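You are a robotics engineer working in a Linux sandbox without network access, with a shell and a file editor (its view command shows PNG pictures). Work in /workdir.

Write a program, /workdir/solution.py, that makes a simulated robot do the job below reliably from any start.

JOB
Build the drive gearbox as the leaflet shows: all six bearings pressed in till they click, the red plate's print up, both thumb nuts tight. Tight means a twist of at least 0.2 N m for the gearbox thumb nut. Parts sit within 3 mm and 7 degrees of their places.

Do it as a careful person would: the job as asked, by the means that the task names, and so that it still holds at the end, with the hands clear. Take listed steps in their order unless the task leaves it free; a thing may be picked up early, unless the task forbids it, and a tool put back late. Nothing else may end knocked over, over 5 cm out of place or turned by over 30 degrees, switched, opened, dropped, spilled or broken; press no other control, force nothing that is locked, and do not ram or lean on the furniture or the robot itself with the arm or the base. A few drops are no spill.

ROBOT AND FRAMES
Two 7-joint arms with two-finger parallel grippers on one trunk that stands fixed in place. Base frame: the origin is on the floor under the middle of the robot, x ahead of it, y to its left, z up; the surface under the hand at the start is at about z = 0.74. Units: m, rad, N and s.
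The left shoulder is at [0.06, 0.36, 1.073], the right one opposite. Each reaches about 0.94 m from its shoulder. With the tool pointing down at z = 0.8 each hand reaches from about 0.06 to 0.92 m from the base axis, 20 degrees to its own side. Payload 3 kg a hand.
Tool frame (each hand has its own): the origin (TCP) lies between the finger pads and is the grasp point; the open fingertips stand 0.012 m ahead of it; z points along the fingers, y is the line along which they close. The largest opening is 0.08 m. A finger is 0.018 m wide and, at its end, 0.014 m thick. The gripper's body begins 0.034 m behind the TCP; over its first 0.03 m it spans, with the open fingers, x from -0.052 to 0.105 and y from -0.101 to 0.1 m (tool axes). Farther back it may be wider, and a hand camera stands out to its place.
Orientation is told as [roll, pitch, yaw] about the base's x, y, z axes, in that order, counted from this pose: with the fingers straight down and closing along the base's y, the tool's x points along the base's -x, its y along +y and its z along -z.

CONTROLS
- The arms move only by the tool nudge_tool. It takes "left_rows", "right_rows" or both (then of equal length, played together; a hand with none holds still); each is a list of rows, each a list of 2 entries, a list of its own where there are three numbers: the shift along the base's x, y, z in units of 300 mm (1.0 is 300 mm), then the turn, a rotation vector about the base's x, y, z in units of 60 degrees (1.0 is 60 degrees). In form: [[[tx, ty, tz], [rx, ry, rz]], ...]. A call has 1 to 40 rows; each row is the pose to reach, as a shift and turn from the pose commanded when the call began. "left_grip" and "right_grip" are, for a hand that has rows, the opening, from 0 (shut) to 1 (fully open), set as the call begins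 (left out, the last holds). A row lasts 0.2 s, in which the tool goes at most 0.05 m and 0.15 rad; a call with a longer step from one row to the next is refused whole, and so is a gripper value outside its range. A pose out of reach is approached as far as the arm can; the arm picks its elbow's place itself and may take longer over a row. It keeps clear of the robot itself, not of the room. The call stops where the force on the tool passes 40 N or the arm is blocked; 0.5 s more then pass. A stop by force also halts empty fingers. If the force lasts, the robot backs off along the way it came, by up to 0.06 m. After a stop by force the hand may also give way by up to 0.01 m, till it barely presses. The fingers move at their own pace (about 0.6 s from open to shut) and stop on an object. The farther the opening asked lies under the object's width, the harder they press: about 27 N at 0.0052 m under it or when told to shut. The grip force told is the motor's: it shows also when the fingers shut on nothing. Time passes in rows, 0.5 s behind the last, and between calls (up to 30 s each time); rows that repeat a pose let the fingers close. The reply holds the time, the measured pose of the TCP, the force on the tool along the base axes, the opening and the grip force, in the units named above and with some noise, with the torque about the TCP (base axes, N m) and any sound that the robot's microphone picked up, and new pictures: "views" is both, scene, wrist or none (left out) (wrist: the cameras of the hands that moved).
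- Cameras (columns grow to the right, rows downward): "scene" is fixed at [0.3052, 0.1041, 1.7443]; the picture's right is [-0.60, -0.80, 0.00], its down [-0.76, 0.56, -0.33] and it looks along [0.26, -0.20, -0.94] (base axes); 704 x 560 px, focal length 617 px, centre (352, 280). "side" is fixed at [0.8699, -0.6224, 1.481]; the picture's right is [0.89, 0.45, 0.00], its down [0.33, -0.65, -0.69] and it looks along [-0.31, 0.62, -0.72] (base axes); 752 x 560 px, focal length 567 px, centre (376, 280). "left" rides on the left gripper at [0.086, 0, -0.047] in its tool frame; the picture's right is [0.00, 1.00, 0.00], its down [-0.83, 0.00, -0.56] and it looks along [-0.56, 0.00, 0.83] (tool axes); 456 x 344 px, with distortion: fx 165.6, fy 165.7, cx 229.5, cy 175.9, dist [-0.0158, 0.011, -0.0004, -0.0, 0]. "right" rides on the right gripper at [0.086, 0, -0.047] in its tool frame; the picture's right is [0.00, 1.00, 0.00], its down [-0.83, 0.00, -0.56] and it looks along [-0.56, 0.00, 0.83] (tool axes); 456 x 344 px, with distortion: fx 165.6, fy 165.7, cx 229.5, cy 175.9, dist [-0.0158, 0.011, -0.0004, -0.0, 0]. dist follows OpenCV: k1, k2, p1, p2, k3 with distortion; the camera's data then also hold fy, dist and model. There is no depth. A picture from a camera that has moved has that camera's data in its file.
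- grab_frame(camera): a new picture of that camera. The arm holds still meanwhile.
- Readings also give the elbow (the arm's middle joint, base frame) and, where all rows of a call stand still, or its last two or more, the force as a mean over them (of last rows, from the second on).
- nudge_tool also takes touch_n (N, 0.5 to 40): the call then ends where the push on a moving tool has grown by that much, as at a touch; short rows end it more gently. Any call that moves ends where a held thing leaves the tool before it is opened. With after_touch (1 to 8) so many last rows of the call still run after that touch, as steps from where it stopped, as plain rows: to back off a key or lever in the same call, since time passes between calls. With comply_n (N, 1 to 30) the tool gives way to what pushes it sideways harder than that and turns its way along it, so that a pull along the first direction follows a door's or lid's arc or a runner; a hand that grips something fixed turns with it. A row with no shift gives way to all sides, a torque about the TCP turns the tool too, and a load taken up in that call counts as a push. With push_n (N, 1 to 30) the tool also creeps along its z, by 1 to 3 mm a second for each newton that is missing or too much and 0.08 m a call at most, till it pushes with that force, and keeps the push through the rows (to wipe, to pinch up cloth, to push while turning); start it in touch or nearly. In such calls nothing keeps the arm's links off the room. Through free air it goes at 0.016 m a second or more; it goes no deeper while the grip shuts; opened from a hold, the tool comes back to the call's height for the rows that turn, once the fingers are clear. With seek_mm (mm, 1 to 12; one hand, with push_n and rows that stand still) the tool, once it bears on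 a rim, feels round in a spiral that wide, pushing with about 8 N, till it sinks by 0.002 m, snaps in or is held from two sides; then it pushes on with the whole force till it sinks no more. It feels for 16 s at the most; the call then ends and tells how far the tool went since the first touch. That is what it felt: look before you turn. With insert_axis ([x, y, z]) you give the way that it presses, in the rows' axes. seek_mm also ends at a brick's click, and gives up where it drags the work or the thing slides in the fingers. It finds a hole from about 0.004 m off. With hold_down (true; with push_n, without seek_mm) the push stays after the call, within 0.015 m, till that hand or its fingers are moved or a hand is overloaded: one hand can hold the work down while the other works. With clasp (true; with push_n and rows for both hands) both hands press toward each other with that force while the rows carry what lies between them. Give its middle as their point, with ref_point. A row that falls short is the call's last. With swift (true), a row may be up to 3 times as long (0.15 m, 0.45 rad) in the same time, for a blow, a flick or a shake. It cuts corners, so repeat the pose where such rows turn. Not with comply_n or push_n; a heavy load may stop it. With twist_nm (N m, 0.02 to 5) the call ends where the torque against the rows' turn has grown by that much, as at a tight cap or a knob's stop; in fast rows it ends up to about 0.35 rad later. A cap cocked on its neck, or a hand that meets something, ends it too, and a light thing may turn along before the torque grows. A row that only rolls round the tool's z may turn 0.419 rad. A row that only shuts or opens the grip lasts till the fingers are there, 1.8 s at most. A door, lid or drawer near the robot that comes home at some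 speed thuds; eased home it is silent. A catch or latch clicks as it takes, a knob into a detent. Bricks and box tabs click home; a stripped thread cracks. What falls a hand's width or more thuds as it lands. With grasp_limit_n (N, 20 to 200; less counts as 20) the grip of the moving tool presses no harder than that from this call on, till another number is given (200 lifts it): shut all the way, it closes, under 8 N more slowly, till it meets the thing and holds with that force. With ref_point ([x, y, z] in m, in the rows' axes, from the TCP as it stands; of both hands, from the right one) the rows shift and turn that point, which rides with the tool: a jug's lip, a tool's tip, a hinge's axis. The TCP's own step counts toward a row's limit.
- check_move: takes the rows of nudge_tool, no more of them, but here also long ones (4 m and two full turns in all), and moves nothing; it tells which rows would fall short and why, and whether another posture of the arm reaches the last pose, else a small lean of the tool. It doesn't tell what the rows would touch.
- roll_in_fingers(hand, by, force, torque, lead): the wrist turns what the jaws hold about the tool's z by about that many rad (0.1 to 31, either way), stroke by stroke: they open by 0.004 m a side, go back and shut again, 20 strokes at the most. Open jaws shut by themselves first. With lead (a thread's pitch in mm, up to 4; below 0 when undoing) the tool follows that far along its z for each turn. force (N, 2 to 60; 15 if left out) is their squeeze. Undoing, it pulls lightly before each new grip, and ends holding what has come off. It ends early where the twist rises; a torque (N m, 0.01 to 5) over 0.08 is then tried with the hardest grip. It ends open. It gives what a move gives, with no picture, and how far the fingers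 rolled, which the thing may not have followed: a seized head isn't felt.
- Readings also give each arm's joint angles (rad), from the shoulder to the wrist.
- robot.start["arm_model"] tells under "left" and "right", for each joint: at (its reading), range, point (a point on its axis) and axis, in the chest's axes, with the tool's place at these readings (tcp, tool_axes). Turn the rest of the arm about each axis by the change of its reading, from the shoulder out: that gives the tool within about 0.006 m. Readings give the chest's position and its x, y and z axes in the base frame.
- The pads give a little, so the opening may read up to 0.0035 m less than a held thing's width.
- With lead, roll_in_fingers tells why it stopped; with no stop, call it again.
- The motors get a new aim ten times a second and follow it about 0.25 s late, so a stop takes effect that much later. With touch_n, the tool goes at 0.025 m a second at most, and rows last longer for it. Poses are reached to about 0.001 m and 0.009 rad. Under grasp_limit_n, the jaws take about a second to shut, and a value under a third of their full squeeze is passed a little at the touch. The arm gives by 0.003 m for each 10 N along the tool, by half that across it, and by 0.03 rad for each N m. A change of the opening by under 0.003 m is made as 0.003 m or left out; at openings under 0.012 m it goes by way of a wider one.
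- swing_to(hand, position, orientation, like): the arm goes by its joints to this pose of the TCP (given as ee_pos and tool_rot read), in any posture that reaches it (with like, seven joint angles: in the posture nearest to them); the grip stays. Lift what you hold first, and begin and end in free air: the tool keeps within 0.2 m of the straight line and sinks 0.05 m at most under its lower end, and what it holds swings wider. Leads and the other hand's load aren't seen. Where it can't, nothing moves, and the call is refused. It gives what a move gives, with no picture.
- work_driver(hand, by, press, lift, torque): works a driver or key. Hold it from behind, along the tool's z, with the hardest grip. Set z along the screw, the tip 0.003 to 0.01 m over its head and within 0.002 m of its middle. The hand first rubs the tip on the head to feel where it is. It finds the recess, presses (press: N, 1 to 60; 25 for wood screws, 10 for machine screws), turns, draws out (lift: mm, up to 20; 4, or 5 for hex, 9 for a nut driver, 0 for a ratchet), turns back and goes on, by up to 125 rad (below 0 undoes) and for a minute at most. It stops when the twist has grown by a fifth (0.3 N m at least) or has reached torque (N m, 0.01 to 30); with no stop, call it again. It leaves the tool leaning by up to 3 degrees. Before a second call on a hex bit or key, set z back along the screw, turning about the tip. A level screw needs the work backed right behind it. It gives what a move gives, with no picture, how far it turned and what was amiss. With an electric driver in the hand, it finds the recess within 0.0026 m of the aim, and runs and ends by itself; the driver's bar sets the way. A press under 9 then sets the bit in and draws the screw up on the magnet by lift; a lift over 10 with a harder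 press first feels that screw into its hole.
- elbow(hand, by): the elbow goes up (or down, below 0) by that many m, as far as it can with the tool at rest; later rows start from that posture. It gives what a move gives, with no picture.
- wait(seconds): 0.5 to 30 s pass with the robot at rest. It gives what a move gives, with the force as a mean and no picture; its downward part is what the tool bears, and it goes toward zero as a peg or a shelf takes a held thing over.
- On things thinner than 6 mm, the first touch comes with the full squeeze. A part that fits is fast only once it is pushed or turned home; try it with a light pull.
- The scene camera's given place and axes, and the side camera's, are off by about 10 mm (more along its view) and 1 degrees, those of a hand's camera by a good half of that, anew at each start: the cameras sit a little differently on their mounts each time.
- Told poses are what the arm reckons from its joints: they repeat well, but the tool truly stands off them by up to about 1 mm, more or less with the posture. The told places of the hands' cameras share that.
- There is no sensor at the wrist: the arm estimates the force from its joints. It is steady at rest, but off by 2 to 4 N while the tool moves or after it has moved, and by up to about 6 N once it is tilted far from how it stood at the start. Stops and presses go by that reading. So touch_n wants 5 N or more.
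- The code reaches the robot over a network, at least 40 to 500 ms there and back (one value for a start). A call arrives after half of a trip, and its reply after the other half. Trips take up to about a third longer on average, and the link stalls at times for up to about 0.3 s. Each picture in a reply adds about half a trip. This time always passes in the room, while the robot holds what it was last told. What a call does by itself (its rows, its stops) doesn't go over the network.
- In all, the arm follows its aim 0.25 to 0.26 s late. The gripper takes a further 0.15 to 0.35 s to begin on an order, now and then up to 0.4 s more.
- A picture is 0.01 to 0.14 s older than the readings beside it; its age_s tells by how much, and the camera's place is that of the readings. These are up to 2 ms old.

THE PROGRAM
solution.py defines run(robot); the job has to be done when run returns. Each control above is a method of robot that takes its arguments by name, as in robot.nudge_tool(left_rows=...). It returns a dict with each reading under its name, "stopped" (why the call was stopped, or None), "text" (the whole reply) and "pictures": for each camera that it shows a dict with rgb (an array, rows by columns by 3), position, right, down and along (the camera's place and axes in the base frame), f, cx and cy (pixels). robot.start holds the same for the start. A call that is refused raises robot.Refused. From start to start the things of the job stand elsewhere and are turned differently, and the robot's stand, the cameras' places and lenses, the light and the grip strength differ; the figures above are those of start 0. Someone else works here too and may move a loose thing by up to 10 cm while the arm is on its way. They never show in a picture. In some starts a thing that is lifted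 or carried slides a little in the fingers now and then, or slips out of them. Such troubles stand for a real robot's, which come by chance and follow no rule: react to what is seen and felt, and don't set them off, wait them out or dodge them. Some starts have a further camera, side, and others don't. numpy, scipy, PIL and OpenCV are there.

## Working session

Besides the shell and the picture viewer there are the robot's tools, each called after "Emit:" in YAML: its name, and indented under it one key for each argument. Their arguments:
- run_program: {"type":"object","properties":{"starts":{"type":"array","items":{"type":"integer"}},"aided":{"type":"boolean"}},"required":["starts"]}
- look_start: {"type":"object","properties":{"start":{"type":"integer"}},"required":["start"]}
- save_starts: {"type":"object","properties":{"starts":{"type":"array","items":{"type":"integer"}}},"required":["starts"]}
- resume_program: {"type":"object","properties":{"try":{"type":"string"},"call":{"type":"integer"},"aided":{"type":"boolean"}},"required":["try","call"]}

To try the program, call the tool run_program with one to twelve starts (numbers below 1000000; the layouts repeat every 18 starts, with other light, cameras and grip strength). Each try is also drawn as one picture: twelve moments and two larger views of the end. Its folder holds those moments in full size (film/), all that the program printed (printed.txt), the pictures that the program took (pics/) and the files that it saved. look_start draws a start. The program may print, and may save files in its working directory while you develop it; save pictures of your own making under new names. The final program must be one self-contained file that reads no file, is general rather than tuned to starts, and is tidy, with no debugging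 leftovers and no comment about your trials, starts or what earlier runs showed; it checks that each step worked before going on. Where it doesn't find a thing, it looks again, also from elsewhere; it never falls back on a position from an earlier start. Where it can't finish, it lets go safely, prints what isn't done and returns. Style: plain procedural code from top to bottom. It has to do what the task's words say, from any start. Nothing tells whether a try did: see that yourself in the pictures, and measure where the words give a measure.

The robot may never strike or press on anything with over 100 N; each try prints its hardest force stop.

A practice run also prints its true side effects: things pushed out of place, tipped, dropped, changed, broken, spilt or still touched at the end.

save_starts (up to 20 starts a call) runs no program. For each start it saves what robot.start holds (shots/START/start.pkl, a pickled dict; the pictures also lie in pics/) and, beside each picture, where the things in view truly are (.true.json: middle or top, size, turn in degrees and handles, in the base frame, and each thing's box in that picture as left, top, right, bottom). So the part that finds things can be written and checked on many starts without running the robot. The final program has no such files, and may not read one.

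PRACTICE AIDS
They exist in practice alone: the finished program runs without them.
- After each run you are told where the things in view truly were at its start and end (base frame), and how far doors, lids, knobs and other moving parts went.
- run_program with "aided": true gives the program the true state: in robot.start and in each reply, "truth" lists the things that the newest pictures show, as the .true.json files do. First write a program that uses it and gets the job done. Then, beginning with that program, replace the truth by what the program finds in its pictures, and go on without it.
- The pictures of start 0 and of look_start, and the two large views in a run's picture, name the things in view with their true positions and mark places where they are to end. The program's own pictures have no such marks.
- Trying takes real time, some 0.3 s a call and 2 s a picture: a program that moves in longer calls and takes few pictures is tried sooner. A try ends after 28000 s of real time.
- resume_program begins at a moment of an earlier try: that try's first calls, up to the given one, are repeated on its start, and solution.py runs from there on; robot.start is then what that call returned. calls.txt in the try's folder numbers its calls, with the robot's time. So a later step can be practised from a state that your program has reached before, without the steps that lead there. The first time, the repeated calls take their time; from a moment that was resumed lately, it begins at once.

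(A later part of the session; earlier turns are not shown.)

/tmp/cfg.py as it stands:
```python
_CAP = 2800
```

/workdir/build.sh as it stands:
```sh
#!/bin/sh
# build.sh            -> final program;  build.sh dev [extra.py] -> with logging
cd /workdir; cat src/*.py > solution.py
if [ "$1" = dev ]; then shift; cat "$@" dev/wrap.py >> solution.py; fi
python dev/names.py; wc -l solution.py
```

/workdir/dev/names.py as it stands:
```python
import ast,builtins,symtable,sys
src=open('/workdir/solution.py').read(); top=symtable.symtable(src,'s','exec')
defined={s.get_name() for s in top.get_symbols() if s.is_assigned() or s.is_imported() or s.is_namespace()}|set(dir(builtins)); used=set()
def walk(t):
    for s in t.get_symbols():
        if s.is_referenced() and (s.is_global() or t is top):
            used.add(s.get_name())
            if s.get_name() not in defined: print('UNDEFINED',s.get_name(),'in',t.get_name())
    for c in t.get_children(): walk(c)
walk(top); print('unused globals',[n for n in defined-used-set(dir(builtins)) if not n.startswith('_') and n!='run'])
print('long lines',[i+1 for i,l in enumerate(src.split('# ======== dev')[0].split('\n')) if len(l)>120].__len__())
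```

```bash
cd /workdir; cat src/e_plan.py; sed -n 1,152p src/f_handle.py
```

```text
# ---------------------------------------------------------------- choosing a grasp
# A grasp has a part, a hand, the tool's pose, and the part's offset from the TCP.

SWEEP = np.radians(33)   # how far a gear is turned either way to find the hexagon
STEEP = np.radians(62)   # the greatest pitch at which the hand still gets near the table


def crowding(room):
    """What it costs to have so little room round the hand."""
    return (max(14 * MM - room, 0) / (5 * MM)) ** 2


def whim(job):
    """A chance cost that grows with the setbacks of this step, so that other ways get tried."""
    return 0.4 * min(job.setbacks, 8) * job.random.random()


def grasps(job, part, hand, pitches=(0.0,)):
    """The ways in which the hand can take the part, each with its cost."""
    kit, points = KIT[part.kind], obstacles(job, part)
    yaws = yaws_at(hand, part.pose)
    if part.kind == 'plate':
        across = part.pose[3] + np.pi / 2 + np.pi * np.arange(-3, 3)
        yaws = across[(across > yaws[0]) & (across < yaws[-1])]
    for pitch in pitches:
        rise = max(kit.hold - 12 * MM * abs(np.sin(pitch)), lowest_height(pitch) - part.pose[2])
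        for yaw in yaws:
            offset = np.array([-7.5 * MM * np.sin(pitch), 0, -rise, part.pose[3] - yaw])
            if part.kind == 'plate':
                offset[:2] += (about_z(offset[3]) @ [-SPOTS['IN'][0] / 2 * MM, 0, 0])[:2]
            pose = tool_for(offset, part.pose, pitch)
            spare = spare_reach(hand, pose)
            if spare < 0:
                continue
            above = points[points[:, 2] > max(part.pose[2], pose[2] - TIPS - 4 * MM)]
            room = clearance(above, pose, kit.width + 10 * MM)
            if room > -4 * MM:
                turn = abs(yaw - job.aim[hand][3])
                cost = crowding(room) + 0.15 * turn + 4 * abs(pitch) + 40 * max(0.025 - spare, 0) + (hand != job.busy)
                yield SimpleNamespace(part=part, hand=hand, pose=pose, offset=offset, cost=cost + whim(job))


def is_hexagonal(kind):
    return 'gear' in kind or kind == 'spacer'


def approaches(job, step, hand):
    """The yaws at which the hand can put the step's part in its place, each with its cost."""
    kit, points = KIT[step.kind], obstacles(job)
    target = spot_of(job, step, step.release + kit.hold)
    if step.kind == 'plate':
        target[:2] = placed([SPOTS['IN'][0] / 2 * MM, 0, 0], job.base)[:2]
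    spare = spare_reach(hand, tool(target, 0))
    least, greatest = yaws_at(hand, target, 2)
    points = points[points[:, 2] > target[2] - TIPS]
    sweep = SWEEP if is_hexagonal(step.kind) else 0
    resting = at_height(target, TABLE + SHOULDER + kit.hold - 3 * MM)
    for yaw in job.base[3] + np.radians(np.arange(-450, 540, 180 if step.kind == 'plate' else 15)):
        if spare < 0 or not least + sweep / 2 < yaw < greatest - sweep / 2:
            continue
        room = min([clearance(points, tool(target, yaw), kit.width + 9 * MM)]
                   + [clearance(points, tool(resting, yaw + turn), kit.width) for turn in (-sweep, sweep) if sweep])
        camera = placed([-0.086, 0, 0], tool(target, yaw))
        cost = crowding(room) + 10 * np.hypot(*(camera - job.base[:3])[:2]) + 60 * max(0.03 - spare, 0)
        if room > -2 * MM:
            yield yaw, cost + whim(job)


def choose(job, step):
    """The best grasp from which the step's part can go straight to its place, or None."""
    options = []
    for hand in job.calibrated:
        ways = list(approaches(job, step, hand))
        for part in [part for part in job.parts if part.kind == step.kind and ways]:
            for grasp in grasps(job, part, hand):
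                for yaw, cost in ways:
                    if grasp.cost < 7 and (step.kind != 'plate' or np.cos(yaw + grasp.offset[3] - job.base[3]) > 0.999):
                        options.append((grasp.cost + cost + 0.1 * abs(yaw - grasp.pose[3]), grasp, yaw))
    return min(options, key=lambda option: option[0])[1:] if options else None


def choose_fetch(job, step):
    """The best grasp of the step's part, leaning if need be, or None."""
    pitches = np.radians([0, -6, -11, -16, -20, -25, -30, 12, 18, 24, 30, 36, 42, 48])
    options = [grasp for part in job.parts if part.kind == step.kind
               for hand in job.calibrated for grasp in grasps(job, part, hand, pitches)]
    return min(options, key=lambda grasp: grasp.cost, default=None)


def body_of(kind):
    """Points all over a part, about its foot."""
    kit, model = KIT[kind], part_model(KIT[kind])
    return np.vstack([tops(kit.shape), np.vstack([model.rims[:, 0], model.skin[:, 0]]) + [0, 0, kit.height / 2]])


def holds_on(kind, middle, axes):
    """The ways to grip a fallen part: the point, the part's axis and its width there, and the tool's yaws."""
    kit = KIT[kind]
    if kind == 'plate':
        yaws = np.arctan2(axes[1, 0], axes[0, 0]) + np.pi * np.arange(-2.5, 3)
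        return [(middle + axes[:, 0] * SPOTS[spot][0] / 2 * MM, axes[:, 2], kit.width, yaws) for spot in ('IN', 'OUT')]
    holds = []
    for axis in [axes[:, 2]] if kind in ONE_WAY_UP else [axes[:, 2], -axes[:, 2]]:
        heading, foot = np.arctan2(axis[1], axis[0]), middle - axis * kit.height / 2
        heights = {'short shaft': (29, 19), 'long shaft': (29, 19, 50), 'standoff': (24, 15)}.get(kind)
        points = [foot + axis * height * MM for height in heights] if heights else [middle]
        yaws = heading + np.radians(np.arange(-540, 540, 15))
        yaws = yaws[abs(axis[1] * np.cos(yaws) - axis[0] * np.sin(yaws)) < (0.12 if heights else 0.45)]
        holds += [(point, axis, kit.width, yaws) for point in points]
        if abs(axis[2]) < 0.3:   # a part on its side can also be moved by its two ends
            holds.append((middle, axis, kit.height, heading + np.pi * np.arange(-2.5, 3)))
    return holds


def turn_upright(kind, pitch, axis, height):
    """The pitch at which to put a part down, and the cost of that.

    The part is gripped at this pitch and this height over its foot; its axis is given in the tool's heading.
    """
    if abs(axis[1]) > 0.8:
        return pitch, 6
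    tilt = np.arctan2(axis[0], axis[2]) - 2 * np.pi * (axis[2] < 0 < axis[0] < 0.5)
    upright, tall, cost = pitch - tilt, KIT[kind].height > 0.02, 6 * abs(axis[1])
    if tall and not -0.4 < upright < STEEP:   # it is laid on its side, to be gripped better
        final = upright + np.sign(tilt) * np.pi / 2
        return final, cost + 4 + 50 * abs(final - np.clip(final, -0.53, STEEP))
    if kind == 'plate':
        return np.clip(upright, -0.4, 0.4), cost + 30 * max(abs(upright) - 0.3, 0)
    final = np.clip(upright, -0.4, STEEP if tall or upright > 2 else 0.85)
    drop = max(lowest_height(final) - TABLE - height - 3 * MM, 0)
    return final, cost + (8 if upright > 2 else 2) * abs(upright - final) + 500 * drop * tall


def choose_rescue(job, kind, middle, axes):
    """The best grasp of a part that lies anyhow."""
    kit, points, options = KIT[kind], obstacles(job), []
    body = middle + (body_of(kind) - [0, 0, kit.height / 2]) @ axes.T
    for hand in job.calibrated:
        least, greatest = yaws_at(hand, middle, 2)
        for point, axis, width, yaws in holds_on(kind, middle, axes):
            for yaw, pitch in product(yaws[(yaws > least) & (yaws < greatest)], np.radians([0, -15, -30, 15, 30])):
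                final, cost = turn_upright(kind, pitch, axis @ about_z(yaw), (point - middle) @ axis + kit.height / 2)
                cost += abs(pitch) + (hand != job.busy) + whim(job)
                cost += 2 * max(-pitch * np.cos(yaw - outward(hand, point)), 0)   # that straightens the wrist
                for up, aside in product((3, 7, 10.5, 12), (0,) if kind == 'plate' else (0, -4.5, 4.5)):
                    pose = tool(point + np.array([aside * np.cos(yaw), aside * np.sin(yaw), up]) * MM, yaw, pitch)
                    options.append(SimpleNamespace(hand=hand, pose=pose, width=width, final=final, axis=axis, body=body,
                                                   cost=cost + 0.03 * up + 0.15 * abs(aside)))
    best = SimpleNamespace(cost=35)
    for grasp in sorted(options, key=lambda grasp: grasp.cost):
        pose = grasp.pose
        if grasp.cost < best.cost and pose[2] > lowest_height(pose[4]) - 1.5 * MM and spare_reach(grasp.hand, pose) > 0:
            pose[2] = max(pose[2], lowest_height(pose[4]))
            above = points[points[:, 2] > pose[2] - 0.025]
            room = min(clearance(above, pose, grasp.width + gap) for gap in (9 * MM, 0))
            grasp.cost += (max(4 * MM - room, 0) / (2 * MM)) ** 2
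            if grasp.cost < best.cost and (kind == 'plate' or clearance(body, pose, grasp.width + 0.015) > MM):
                best = grasp
    if best.cost == 35:
        raise Setback(f'no hand can get at the fallen {kind}')
    return best


def free_place(job, pitch):
    """The tool's pose at which to lay the held part down: in the open, and easy to take again."""
    hand, held, here, points = job.busy, job.held, job.aim[job.busy], obstacles(job)
    tree, body = cKDTree(points[:, :2]), held_points(job, tool(np.zeros(3), 0, pitch))
    z = max(TABLE - body[:, 2].min(), lowest_height(pitch))
    axis = about_y(pitch - held.pitch) @ held.axis
    lying = KIT[held.kind].height > 0.02 and abs(axis[2]) < 0.7
    step = next_step(job, held.kind)
    finishers = {other: [yaw for yaw, _ in approaches(job, step, other)] for other in job.calibrated}
    options = []
    for place in np.mgrid[0.36:0.79:0.02, -0.44:0.47:0.02].reshape(2, -1).T:
        gap = tree.query(place)[0]
        if gap < 0.03:
            continue
        near = [other for other in finishers if spare_reach(other, tool([*place, 0.76], 0)) > 0.04]
        leads = np.array([yaw - job.base[3] - yaws_at(other, place, 2).mean()
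                          for other in near for yaw in finishers[other]])
        for yaw in yaws_at(hand, place, 13):
            easy = len(leads) and (held.kind != 'plate' or abs(wrapped(yaw + held.offset[3] + leads)).min() < 2)
            cost = (3 * np.hypot(*(place - here[:2])) + 0.2 * abs(yaw - here[3]) + 8 * (not easy)
                    + 60 * max(0.06 - gap, 0) + 40 * max(0.42 - place[0], 0) * (pitch > 0.7))
            if pitch < 0.7 or abs(yaw - outward(hand, place)) < 0.9:
                options.append((cost + whim(job), tool([*place, z], yaw, pitch)))
    least, best = np.inf, None
    for cost, pose in sorted(options, key=lambda option: option[0]):
        overhead = tool(pose[:3] + [0, 0, 0.06], 0)
        if cost >= least or min(spare_reach(hand, pose), spare_reach(hand, overhead)) < 0.02:
            continue
        gap = tree.query(placed(body[::5], pose)[:, :2])[0].min()
        cost += 100 * max(0.04 - gap, 0) + 20 * (gap < 0.012)
        poses = [pose]
        if lying:   # it is to be gripped next with the hand leaning over its top
            yaws = yaws_at(hand, pose, 2)
            turn = wrapped(pose[3] + np.arctan2(-axis[1], -axis[0]) - yaws.mean())
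            poses.append(tool([*pose[:2], lowest_height(-0.52)], yaws.mean() + turn, -0.52))
            cost += 5 * (abs(turn) > 2 or spare_reach(hand, poses[1]) < 0.02)
        if cost < least:
            cost += sum(crowding(clearance(points[points[:, 2] > TABLE], pose, held.width + 10 * MM)) for pose in poses)
        if cost < least:
            least, best = cost, poses[0]
    if least > 25:
        raise Setback('no free place on the table')
    return best


# ---------------------------------------------------------------- handling the parts

FREE_TURNS = 5.6 * 2 * np.pi   # how far a nut runs before it comes near the plate
SEARCH = [(0, 0)] + [(radius * MM * np.cos(angle), radius * MM * np.sin(angle))
                     for radius, first in ((1.0, 0), (1.8, 30))
                     for angle in np.radians(first + np.array([0, 180, 60, 240, 120, 300]))]


def forget(job, part):
    job.parts = [other for other in job.parts if other is not part]
    if part.score == SURE:
        job.last_seen[part.kind] = part.pose[:3]


def look_at(job, grasp):
    """Measures a loose part from above; returns whether the grasp still fits it."""
    part, hand = grasp.part, grasp.hand
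    kit = KIT[part.kind]
    travel(job, hand, at_height(grasp.pose, max(0.83, part.pose[2] + kit.height + 0.047)), kit.width + 10 * MM)
    view = hand_view(job, hand)
    if part.kind == 'plate':
        pose, score = find_slab(view, 'plate', part.pose, 0.02)
        pose, contrast = align(view, kit.shape, pose, [6 * MM, 6 * MM, 8 * MM, 0.01])
        pose[3] = part.pose[3] + wrapped(pose[3] - part.pose[3])
        score, kind = min(score + 0.1, 6 * contrast), 'plate'
    else:
        guesses = {part.kind: part.pose}
        if 'shaft' in part.kind and part.score < SURE:   # from afar the two kinds look alike
            guesses = {'short shaft': at_height(part.pose, TABLE), 'long shaft': at_height(part.pose, RACK)}
        pose, score, kind = max((find_part(view, kind, guess, 0.012) + (kind,) for kind, guess in guesses.items()),
                                key=lambda found: found[1])
    if score < (0.68 if 'shaft' in kind and part.score < SURE else 0.62):
        forget(job, part)
        job.misses.append(part)
        raise Setback(f'no {part.kind} where it was seen')
    fits = kind == part.kind and np.hypot(*(pose - part.pose)[:2]) < 6 * MM and abs(pose[3] - part.pose[3]) < 0.1
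    part.kind, part.pose, part.score = kind, pose, SURE
    job.setbacks += 0.5 * (not fits)
    return fits


def grip_at(job, hand, pose, kind, expected, slack=3 * MM):
    """Sinks the open fingers to the pose and shuts them on a part; returns its width."""
    settle(job, hand, at_height(pose, pose[2] + 3 * MM), MM, NEAR / 2)
    move(job, hand, (at_height(job.aim[hand], job.aim[hand][2] + pose[2] - where(job, hand)[2]), SLOW))
    width = set_fingers(job, hand, 0)
    if abs(width - expected) > slack:
        set_fingers(job, hand, max(width, expected) + 9 * MM)
        raise Setback(f'the {kind} is not between the fingers')
    return width


def take(job, grasp):
    """Grips the part, which has just been looked at."""
    part, hand = grasp.part, grasp.hand
    kit = KIT[part.kind]
    pose = tool_for(grasp.offset, part.pose, grasp.pose[4])
    forget(job, part)
    job.touched.append((kit.shape, part.pose))
    move(job, hand, (at_height(pose, job.aim[hand][2] - 5 * MM), CARRY),
         (at_height(pose, part.pose[2] + kit.height + TIPS + 8 * MM), CARRY / 2))
    width = grip_at(job, hand, pose, part.kind, kit.width)
    here = where(job, hand)
    offset = np.r_[(part.pose[:3] - here[:3]) @ about_z(here[3]), part.pose[3] - here[3]]
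    offset[1] = grasp.offset[1]
    if part.kind == 'plate':   # the web between its holes centres the plate between the fingers
        offset[[0, 3]] = grasp.offset[[0, 3]]
    job.held = SimpleNamespace(kind=part.kind, offset=offset, body=placed(body_of(part.kind), offset),
                               axis=np.array([0, 0, 1]), pitch=pose[4], width=width)


def check_grip(job):
    if abs(job.read[job.busy + '_grip_width'] - job.held.width) > 3 * MM:
        raise Setback(f'the {job.held.kind} slipped in the fingers')


def let_go(job):
    """Opens the fingers a little, and rises clear."""
    hand, here = job.busy, where(job, job.busy)
    top = held_points(job, here)[:, 2].max()
    move(job, hand, (at_height(job.aim[hand], here[2]), NEAR), opening=job.held.width + 9 * MM, rest=3)
    job.held = None
    move(job, hand, (at_height(job.aim[hand], max(top + TIPS, here[2]) + 6 * MM), NEAR))


def put_down(job, pitch):
    """Lays the held part down on a free place of the table, with the hand at this pitch; returns its pose."""
    hand, points = job.busy, obstacles(job)
    move(job, hand, (lifted(job, job.aim[hand], points, job.held.width, 6 * MM), NEAR))
    pose = free_place(job, pitch)
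    lean_to(job, hand, at_height(pose, pose[2] + 0.022), margin=10 * MM if abs(pitch) < 0.7 else 5 * MM)
    feel_down(job, hand, lowest_height(pitch) - MM)
    place = at_height(held_pose(job, where(job, hand)), TABLE)
    let_go(job)
    return place


def fetch(job, step):
    """Brings a part that can't go straight to its place to where it can."""
    grasp = choose_fetch(job, step)
    if not grasp:   # it may be some other thing that only looks like the part
        for part in [part for part in job.parts if part.kind == step.kind]:
            forget(job, part)
            job.misses.append(part)
        raise Setback(f'no hand can take the {step.kind}')
    if look_at(job, grasp):
        take(job, grasp)
        place = put_down(job, job.held.pitch)
        job.parts.append(SimpleNamespace(kind=step.kind, pose=place, score=SURE))
        rise(job)
        unwind(job)


def stand_off(job, step, yaw):
    """A pose beside the gearbox, with the held part over the table and its place in the camera's sight."""
    hand, points, options = job.busy, obstacles(job), []
    half_width = KIT[step.kind].shape[:, 3:5].sum(axis=1).max()
    for side in (-1, 1):
        aside = about_z(job.base[3]) @ [0, side * (half_width + 0.046) - step.at[1], 0]
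        place = np.r_[spot_of(job, step, step.entry + 5 * MM)[:3] + aside, yaw + job.held.offset[3]]
        low = tool_for(job.held.offset, place, 0)
        pose = lifted(job, low, points, job.held.width, 6 * MM)
        behind = -(aside @ about_z(yaw))[0] / np.linalg.norm(aside)
        options.append((np.hypot(*(pose - job.aim[hand])[:2]) + 3 * (pose[2] - low[2]) + max(behind - 0.3, 0)
                        + 150 * max(0.008 - spare_reach(hand, pose), 0), pose))
    return min(options, key=lambda option: option[0])[1]


def aim_at(job, step):
    """Looks at the gearbox past the held part, and returns the part's pose over its place."""
    hand, held = job.busy, job.held
    view = hand_view(job, hand)
    check_grip(job)
    if 'shaft' not in held.kind and held.kind != 'plate':   # it may have slid down in the fingers
        pose = held_pose(job, where(job, hand))
        seen, contrast = align(view, KIT[held.kind].shape, pose - [0, 0, 2 * MM, 0], [0, 0, 5 * MM, 0])
        if contrast > 0.08 and seen[2] < pose[2] - 1.5 * MM:
            held.offset[2] += seen[2] - pose[2]
            held.body[:, 2] += seen[2] - pose[2]
    if not fit_base(job, view):
        job.base_known = False
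        raise Setback('the base is not where it was')
    target = spot_of(job, step, step.entry)
    shaft = shaft_at(job, step)
    if shaft:
        foot = np.r_[placed(shaft.at + [0, 0, shaft.seat], job.base), 0]
        tip, contrast = align(view, KIT[shaft.kind].shape[2:], foot, [1.5 * MM, 1.5 * MM, 0, 0])
        if contrast > 0.1 and np.hypot(*(tip - foot)[:2]) < 2 * MM:
            target[:2] = tip[:2]
    return target
```

```bash
cd /workdir; sed -n 283,350p src/f_handle.py; cat src/f_strays.py
```

```text
    while job.turned < FREE_TURNS - 0.01 or not idle:
        idle.append(turn(np.clip(job.aim[hand][3] - least, 0, max(FREE_TURNS - job.turned, 0)), 2.0))
        regrip(greatest)
    for stroke in range(24):
        loaded += [turn(min(0.45, (greatest - least) / 2), 0.5) for _ in range(2)]
        tight = stroke > 6 and np.mean(loaded[-8:]) - np.mean(idle) > 0.11
        if tight:
            break
        regrip(max(greatest - np.pi / 2 * (stroke % 2 == 0), min(least + 0.9, greatest)))

    # The last strokes use more of the pads, with the fingers on either side of the line to the next bearing.
    across = [yaw for yaw in job.base[3] + 0.35 + np.pi * np.arange(-4, 5) if least + 0.45 < yaw < greatest - 0.45]
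    for yaw in across[-1:] * 3 * bool(tight):
        regrip(yaw + 0.45, 3.5 * MM)
        turn(0.9, 0.4)
    move(job, hand, (where(job, hand), NEAR), opening=width + 8 * MM, rest=2)
    move(job, hand, (at_height(job.aim[hand], axis[2] + 12 * MM), NEAR))
    if not tight:
        raise Setback(f'the nut at {step.spot} does not get tight')


def is_seated(job, step):
    """Looks whether the part that was let go over its seat has sunk down to it."""
    rise(job, TABLE + step.entry + 0.047)
    view = hand_view(job, job.busy)
    others = shifted(built_solids(job), -step.at - [0, 0, step.seat])
    seat = spot_of(job, step, step.seat)
    pose, contrast = align(view, KIT[step.kind].shape, seat + [0, 0, 3 * MM, 0], [0, 0, 8 * MM, 0], others)
    return contrast > 0.03 and abs(pose[2] - seat[2]) < (2 if step.kind == 'plate' else 4.5) * MM


def finish(job, step):
    """Makes fast the part that sits in its place, and counts the step as done."""
    if step.kind == 'bearing':
        press_bearing(job, step)
    if step.kind == 'nut':
        tighten(job, step)
    job.done.append(step)
    job.last_seen.pop(step.kind, None)
    job.setbacks = job.unheard = 0
    rise(job)


def install(job, step):
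    """Takes a part for this step of the leaflet and puts it in its place."""
    choice = choose(job, step)
    if not choice:
        return fetch(job, step)
    grasp, yaw = choice
    if not look_at(job, grasp):
        return
    take(job, grasp)
    job.turned = 0.0
    for _ in range(2):
        travel(job, grasp.hand, stand_off(job, step, yaw))
        if enter(job, step, aim_at(job, step), yaw):
            break
    else:
        raise Setback(f'the {step.kind} does not go on at {step.spot}')
    if not slide_home(job, step):
        raise Setback(f'the {step.kind} does not slide home at {step.spot}')
    if step.kind == 'nut':
        job.held = None
    else:
        let_go(job)
    if step.release > step.seat + 10 * MM and not is_seated(job, step):
        raise Setback(f'the {step.kind} is not seen on its seat')
    finish(job, step)


# ---------------------------------------------------------------- parts that have gone astray

def look_round(job, middle, z):
    """Pictures of a place from four sides."""
    hand = nearest_hand(job, [*middle[:2], z])
    pose = within_reach(hand, tool([*middle[:2], z], 0), 0.02)
    yaws, views = yaws_at(hand, pose, 9)[1::2], []
    for yaw in yaws[::1 if job.aim[hand][3] < yaws.mean() else -1]:
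        travel(job, hand, lifted(job, tool(pose, yaw), obstacles(job), 0, 10 * MM), opening=0)
        views.append(hand_view(job, hand))
        if np.hypot(*(pose[:2] - job.base[:2])) < 0.1:
            fit_base(job, views[-1], 4 * MM)
    return views


def look_for(job, scene, kind, place, half):
    """The score and the lie of the likeliest part of this kind within `half` of a place."""
    def look(place, half, z):
        views, step = look_round(job, place, z), next_step(job, kind)
        return find_lie(views, scene, kind, known_things(job), place, half, spot_of(job, step, step.seat))

    z = 0.865 if half > 0.05 or kind == 'plate' else 0.83
    score, middle, axes = look(place, half, z)
    if score > 0.45 and (np.hypot(*(middle - place)[:2]) > 0.015 or z - middle[2] > 0.11):
        closer = look(middle, 0.012, middle[2] + (0.105 if kind == 'plate' else 0.075))
        if closer[0] > score - 0.1 or score < 0.7:
            return closer
    return score, middle, axes


def new_places(job, scene, kind):
    """The places beside the gearbox at which the scene shows something new of this kind's colour."""
    new = scene.new & ~silhouettes(scene, known_things(job))
    labels, count = ndimage.label(ndimage.binary_dilation(new, iterations=3))
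    tint, picture, places = scene.colours[KIT[kind].colour] * new, scene.picture, []
    areas = ndimage.sum(tint, labels, np.arange(1, count + 1))
    for label in 1 + np.argsort(-areas)[:np.sum(areas > 10)]:
        row, column = ndimage.center_of_mass(tint, labels, label)
        ray = scene.axes @ [column - picture['cx'], row - picture['cy'], picture['f']]
        places.append(scene.eye + ray * (TABLE + 0.012 - scene.eye[2]) / ray[2])
    return [place for place in places if NEAR_EDGE < place[0] < 1.0 and abs(place[1]) < 0.7][:3]


def resume(job, step, foot):
    """Finishes a step whose part was found in its place."""
    if step.kind in ('bearing', 'nut'):
        ways = [(cost, hand, yaw) for hand in job.calibrated for yaw, cost in approaches(job, step, hand)]
        if not ways:
            raise Setback(f'no hand can get at the {step.kind} at {step.spot}')
        _, hand, yaw = min(ways)
        kit, place = KIT[step.kind], spot_of(job, step, 0)
        travel(job, hand, tool([*place[:2], 0.84], yaw), kit.width + 9 * MM)
        move(job, hand, (tool([*place[:2], foot + kit.height + TIPS + 10 * MM], yaw), NEAR))
        if step.kind == 'nut':
            grip_at(job, hand, tool([*place[:2], foot + kit.hold], yaw), 'nut', kit.width)
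    finish(job, step)


def rescue(job, kind, middle, axes):
    """Picks up a part that lies anyhow, and puts it on the table: upright, or so that it can be set upright next."""
    job.last_seen[kind] = middle
    job.setbacks += 0.5
    grasp = choose_rescue(job, kind, middle, axes)
    hand, pose = grasp.hand, grasp.pose
    clear = max(grasp.body[:, 2].max() + 0.03, pose[2] + 0.02)
    lean_to(job, hand, at_height(pose, max(clear, 0.85)), grasp.width + 9 * MM)
    move(job, hand, (at_height(pose, clear - 8 * MM), NEAR * 2))
    if all(feel_down(job, hand, pose[2] + 3 * MM) > pose[2] + 5 * MM for _ in range(2)):
        raise Setback(f'the fingers do not get round the {kind}')
    width = grip_at(job, hand, pose, kind, grasp.width, 5.5 * MM)
    here = where(job, hand)
    offset = np.r_[np.zeros(3), np.arctan2(axes[1, 0], axes[0, 0]) - here[3]]
    job.held = SimpleNamespace(kind=kind, offset=offset, body=(grasp.body - here[:3]) @ about_z(here[3]),
                               axis=grasp.axis @ about_z(here[3]), pitch=pose[4], width=width)
    put_down(job, grasp.final)
    rise(job, 0.86)


def retrieve(job, kind, middle, axes):
    """Does with a part that was found what its lie calls for."""
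    kit, step = KIT[kind], LEAFLET[len(job.done)]
    body = middle + (body_of(kind) - [0, 0, kit.height / 2]) @ axes.T
    itself = (cKDTree(body[:, :2]).query(job.clutter[:, :2])[0] < 0.012) & (job.clutter[:, 2] < TABLE + 0.015)
    job.clutter = job.clutter[~itself]
    up = axes[2, 2] if kind in ONE_WAY_UP else abs(axes[2, 2])
    upright = up > np.cos(np.radians(4 if kind == 'plate' else 10))
    pose = np.r_[middle - [0, 0, kit.height / 2], np.arctan2(axes[1, 0], axes[0, 0]) * (kind == 'plate')]
    seat = spot_of(job, step, step.release if kind == 'nut' else step.seat)
    ground = min([TABLE, {'long shaft': RACK, 'plate': STAND}.get(kind, TABLE)], key=lambda z: abs(z - pose[2]))
    if upright and kind == step.kind and np.hypot(*(pose - seat)[:2]) < 3.5 * MM and pose[2] < seat[2] + 4 * MM:
        resume(job, step, pose[2])
    elif upright and pose[2] < ground + 3.5 * MM and not covers(KIT['base'].shape, job.base, middle, 0):
        job.parts.append(SimpleNamespace(kind=kind, pose=at_height(pose, ground), score=SURE))
    else:
        rescue(job, kind, middle, axes)


def sweep(job, scene, kind):
    """Looks all over the table, beginning where the part was last seen and where the scene camera can't see."""
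    places = np.mgrid[0.43:0.85:0.19, -0.4:0.5:0.2, TABLE:1].reshape(3, -1).T
    corners = places[:, None] + [[x, y, 0] for x in (-0.07, 0.07) for y in (-0.07, 0.07)]
    shown = in_picture(scene, project(scene, corners.reshape(-1, 3))).reshape(-1, 4).all(axis=1)
    distances = np.linalg.norm(places - job.last_seen.get(kind, job.base[:3]), axis=1)
    for place in places[np.argsort(distances + 0.1 * shown)]:
        score, middle, axes = look_for(job, scene, kind, place, 0.12)
        if score - 0.15 * missed(job, kind, middle) > 0.7:
            job.misses.append(SimpleNamespace(kind=kind, pose=middle))
            return retrieve(job, kind, middle, axes)
    job.setbacks += 10
    raise Setback(f'no {kind} is to be seen')


def search(job, kind):
    """Looks for a part that is lacking: where the scene has changed, on the gearbox, then all over the table."""
    photograph(job)
    scene, found = compare_scene(job), [(0.58,)]
    for part in job.parts:
        if marked(scene, scene.gone, part):
            forget(job, part)
    lid = placed(tops(KIT['base'].shape[:1]), at_height(job.base, TABLE))
    if sample(scene.things.astype(np.uint8), project(scene, [lid]), cv2.INTER_NEAREST).mean() < 0.8:
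        job.base, _ = find_gearbox(job, scene, job.base, 0.12)
        find_base(job)
    looks = [(place, 0.05 if kind == 'plate' else 0.035, 0.15) for place in new_places(job, scene, kind)]
    if kind in job.last_seen:
        looks += [(job.base[:3], 0.12, 0), (job.last_seen[kind], 0.045, 0)]
    for place, half, credit in looks:
        score, *lie = look_for(job, scene, kind, place, half)
        found.append((score + credit, *lie))
        if score + credit > 0.82:
            break
    _, *lie = max(found, key=lambda find: find[0])
    if lie:
        return retrieve(job, kind, *lie)
    read_scene(job)
    if lacking(job, kind) > 0:
        sweep(job, scene, kind)
```

```bash
cd /workdir; ./build.sh dev /tmp/cfg.py; awk 'length>120' src/*.py | wc -l; cat dev/wrap.py | head -80
```

```text
unused globals []
long lines 0
2070 solution.py
0


# ======== development logging (not part of the final program)
import pickle as _pk, functools as _ft, traceback as _tb, time as _tm
np.set_printoptions(precision=1, suppress=True, linewidth=200)
_out = open('out.txt', 'w'); _LOG = []; _D = SimpleNamespace(job=None, depth=0, truth=None, calls=0)
_print = print
def _t(): return _D.job.read['time'] if _D.job else 0
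def _log(*a): _print('%6.1f' % _t(), '  ' * _D.depth, *a, file=_out, flush=True)
def print(*a): _log('PRINT', *a)
def _f(v):
    if isinstance(v, np.ndarray): return str(v * 1000) if v.size <= 8 else 'arr'
    if isinstance(v, (tuple, list)): return '(' + ' '.join(map(_f, v[:4])) + ')'
    if isinstance(v, (float, np.floating)): return '%.4g' % v
    if isinstance(v, SimpleNamespace):
        if hasattr(v, 'robot') or hasattr(v, 'picture'): return ''
        if hasattr(v, 'spot'): return v.kind + '@' + v.spot
        if hasattr(v, 'part'): return '%s/%s%s c%.1f' % (v.part.kind, v.hand, _f(v.pose), getattr(v, 'cost', 0))
        if hasattr(v, 'final'): return '%s%s final %.2f c%.1f' % (v.hand, _f(v.pose), v.final, v.cost)
        if hasattr(v, 'kind'): return v.kind
        if hasattr(v, 'view'): return ''
    return '' if callable(v) else str(v)[:60]
def _wrap(name, before):
    fn = globals().get(name)
    if fn is None: return
    @_ft.wraps(fn)
    def w(*a, **k):
        if a and hasattr(a[0], 'robot'): _D.job = a[0]
        if before: _log('>', name, *[_f(x) for x in a if _f(x)]); _D.depth += 1
        try: r = fn(*a, **k)
        finally: _D.depth -= before
        if name == 'find_lie': pass
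        elif not before: _log('=', name, *[_f(x) for x in a if _f(x) not in ('', 'arr')], '->', _f(r))
        elif r is not None: _log('<', name, _f(r))
        j = _D.job
        if name == 'read_scene': _log('base', _f(j.base), '|', '; '.join('%s %.0f %.0f %.2f' % (p.kind, p.pose[0] * 1e3, p.pose[1] * 1e3, p.score) for p in j.parts))
        if name in ('calibrate', 'get_bearings'): _log('errors', {k: v * 1000 for k, v in j.errors.items()})
        if name == 'take': _log('offset', _f(j.held.offset), _f(j.held.width))
        if name == 'finish': _log('DONE', len(j.done), _f(a[1]), _truth(j, a[1]))
        if name == 'find_lie': a = a[1:]; r0 = r; r = (r[1], r[2], r[0]); _log('LIE', a[1], r[0] * 1e3, 'tilt %.0f head %.0f score %.2f' % (np.degrees(np.arccos(np.clip(r[1][2, 2], -1, 1))), np.degrees(np.arctan2(r[1][1, 2], r[1][0, 2])), r[2]), [(t['centre'], t['tilt'], t['yaw']) for t in _D.truth or [] if t['name'].split()[-1] == a[1].split()[-1] and np.linalg.norm(t['centre'] - r[0]) < 0.03]); _LOG[-1]['lie'] = (a[1], r); r = r0
        if name in ('survey', 'search'): _dump()
        return r
    globals()[name] = w
def _truth(j, s):
    p = placed(s.at, j.base)
    return [(t['name'], t['centre'], t['foot_top_z'], t['yaw'], t['tilt']) for t in _D.truth or [] if np.hypot(*(t['centre'][:2] - p[:2])) < 0.012 and t['name'].split()[-1] in s.kind]
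_seen = set()
def _new(l):
    key = ''.join(c for c in l if not c.isdigit()); new = key not in _seen or l.startswith('heard'); _seen.add(key); return new
_CAP = globals().get('_CAP', 1700)
def _dump(): _pk.dump(_LOG, open('log.pkl', 'wb'))
class _Robot:
    def __init__(s, r): s.r = r; s.start = r.start; s.Refused = r.Refused
    def __getattr__(s, n):
        def call(**k):
            if _t() > _CAP: raise RuntimeError('time cap')
            r = getattr(s.r, n)(**k); j = _D.job; _D.calls += 1
            if r.get('truth'): _D.truth = r['truth']
            if n == 'grab_frame':
                c = k['camera']; p = dict(r['pictures'][c]); p['rgb'] = cv2.imencode('.jpg', p['rgb'], [1, 98, cv2.IMWRITE_JPEG_SAMPLING_FACTOR, cv2.IMWRITE_JPEG_SAMPLING_FACTOR_444])[1]
                _LOG.append(dict(cam=c, pic=p, t=_t(), tag=_tb.extract_stack()[-3].name if c != 'scene' else 'scene', truth=r.get('truth'), err=j.errors.get(c), base=j.base, done=len(j.done),
                                 held=j.held and (j.held.kind, j.held.offset.copy()), tool=where(j, c) if c != 'scene' else None, w=j.read.get(c + '_grip_width'), parts=[(q.kind, q.pose.copy()) for q in j.parts]))
                _log('# picture', len(_LOG) - 1, c, 'call', _D.calls)
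            elif n in ('nudge_tool', 'swing_to', 'wait', 'roll_in_fingers'):
                h = k.get('hand') or ('left' if 'left_rows' in k else 'right' if 'right_rows' in k else j.busy)
                extra = [(l[:300] if _new(l) else l[:18]) for l in r['text'].split('\n') if not l.startswith(('left_', 'right_', 'chest', 'time:', 'left joints', 'right joints', 'stops so far'))]
                _log('.', h[0], len(k.get(h + '_rows', [])), {a: b for a, b in k.items() if a in ('touch_n', 'twist_nm', 'push_n')} or '', np.array(r[h + '_ee_pos']) * 1000, np.array(r[h + '_tool_rot']) * 1000,
                     'F', np.array(r[h + '_contact_force']), 'T%.2f w%.1f g%.0f' % (r[h + '_wrist_torque'][2], r[h + '_grip_width'] * 1000, r[h + '_gripper_force']), 'q', np.array(r[h + '_joint angles'])[[2, 4, 5, 6]], extra or '')
            return r
        return call
for _n in 'press_again press search survey read_scene calibrate get_bearings find_base look_at take put_down fetch aim_at enter slide_home press_bearing install tighten swing recover let_go look_for retrieve rescue resume finish'.split(): _wrap(_n, 1)
for _n in 'find_part find_slab align is_seated choose choose_fetch choose_rescue free_place find_lie new_places'.split(): _wrap(_n, 0)
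_run = run
def run(robot):
    try: _run(_Robot(robot))
    except Exception: _log(_tb.format_exc()); _print(_tb.format_exc()[-60:])
    finally: _log('CPU %.0f' % _tm.process_time()); _dump()
```

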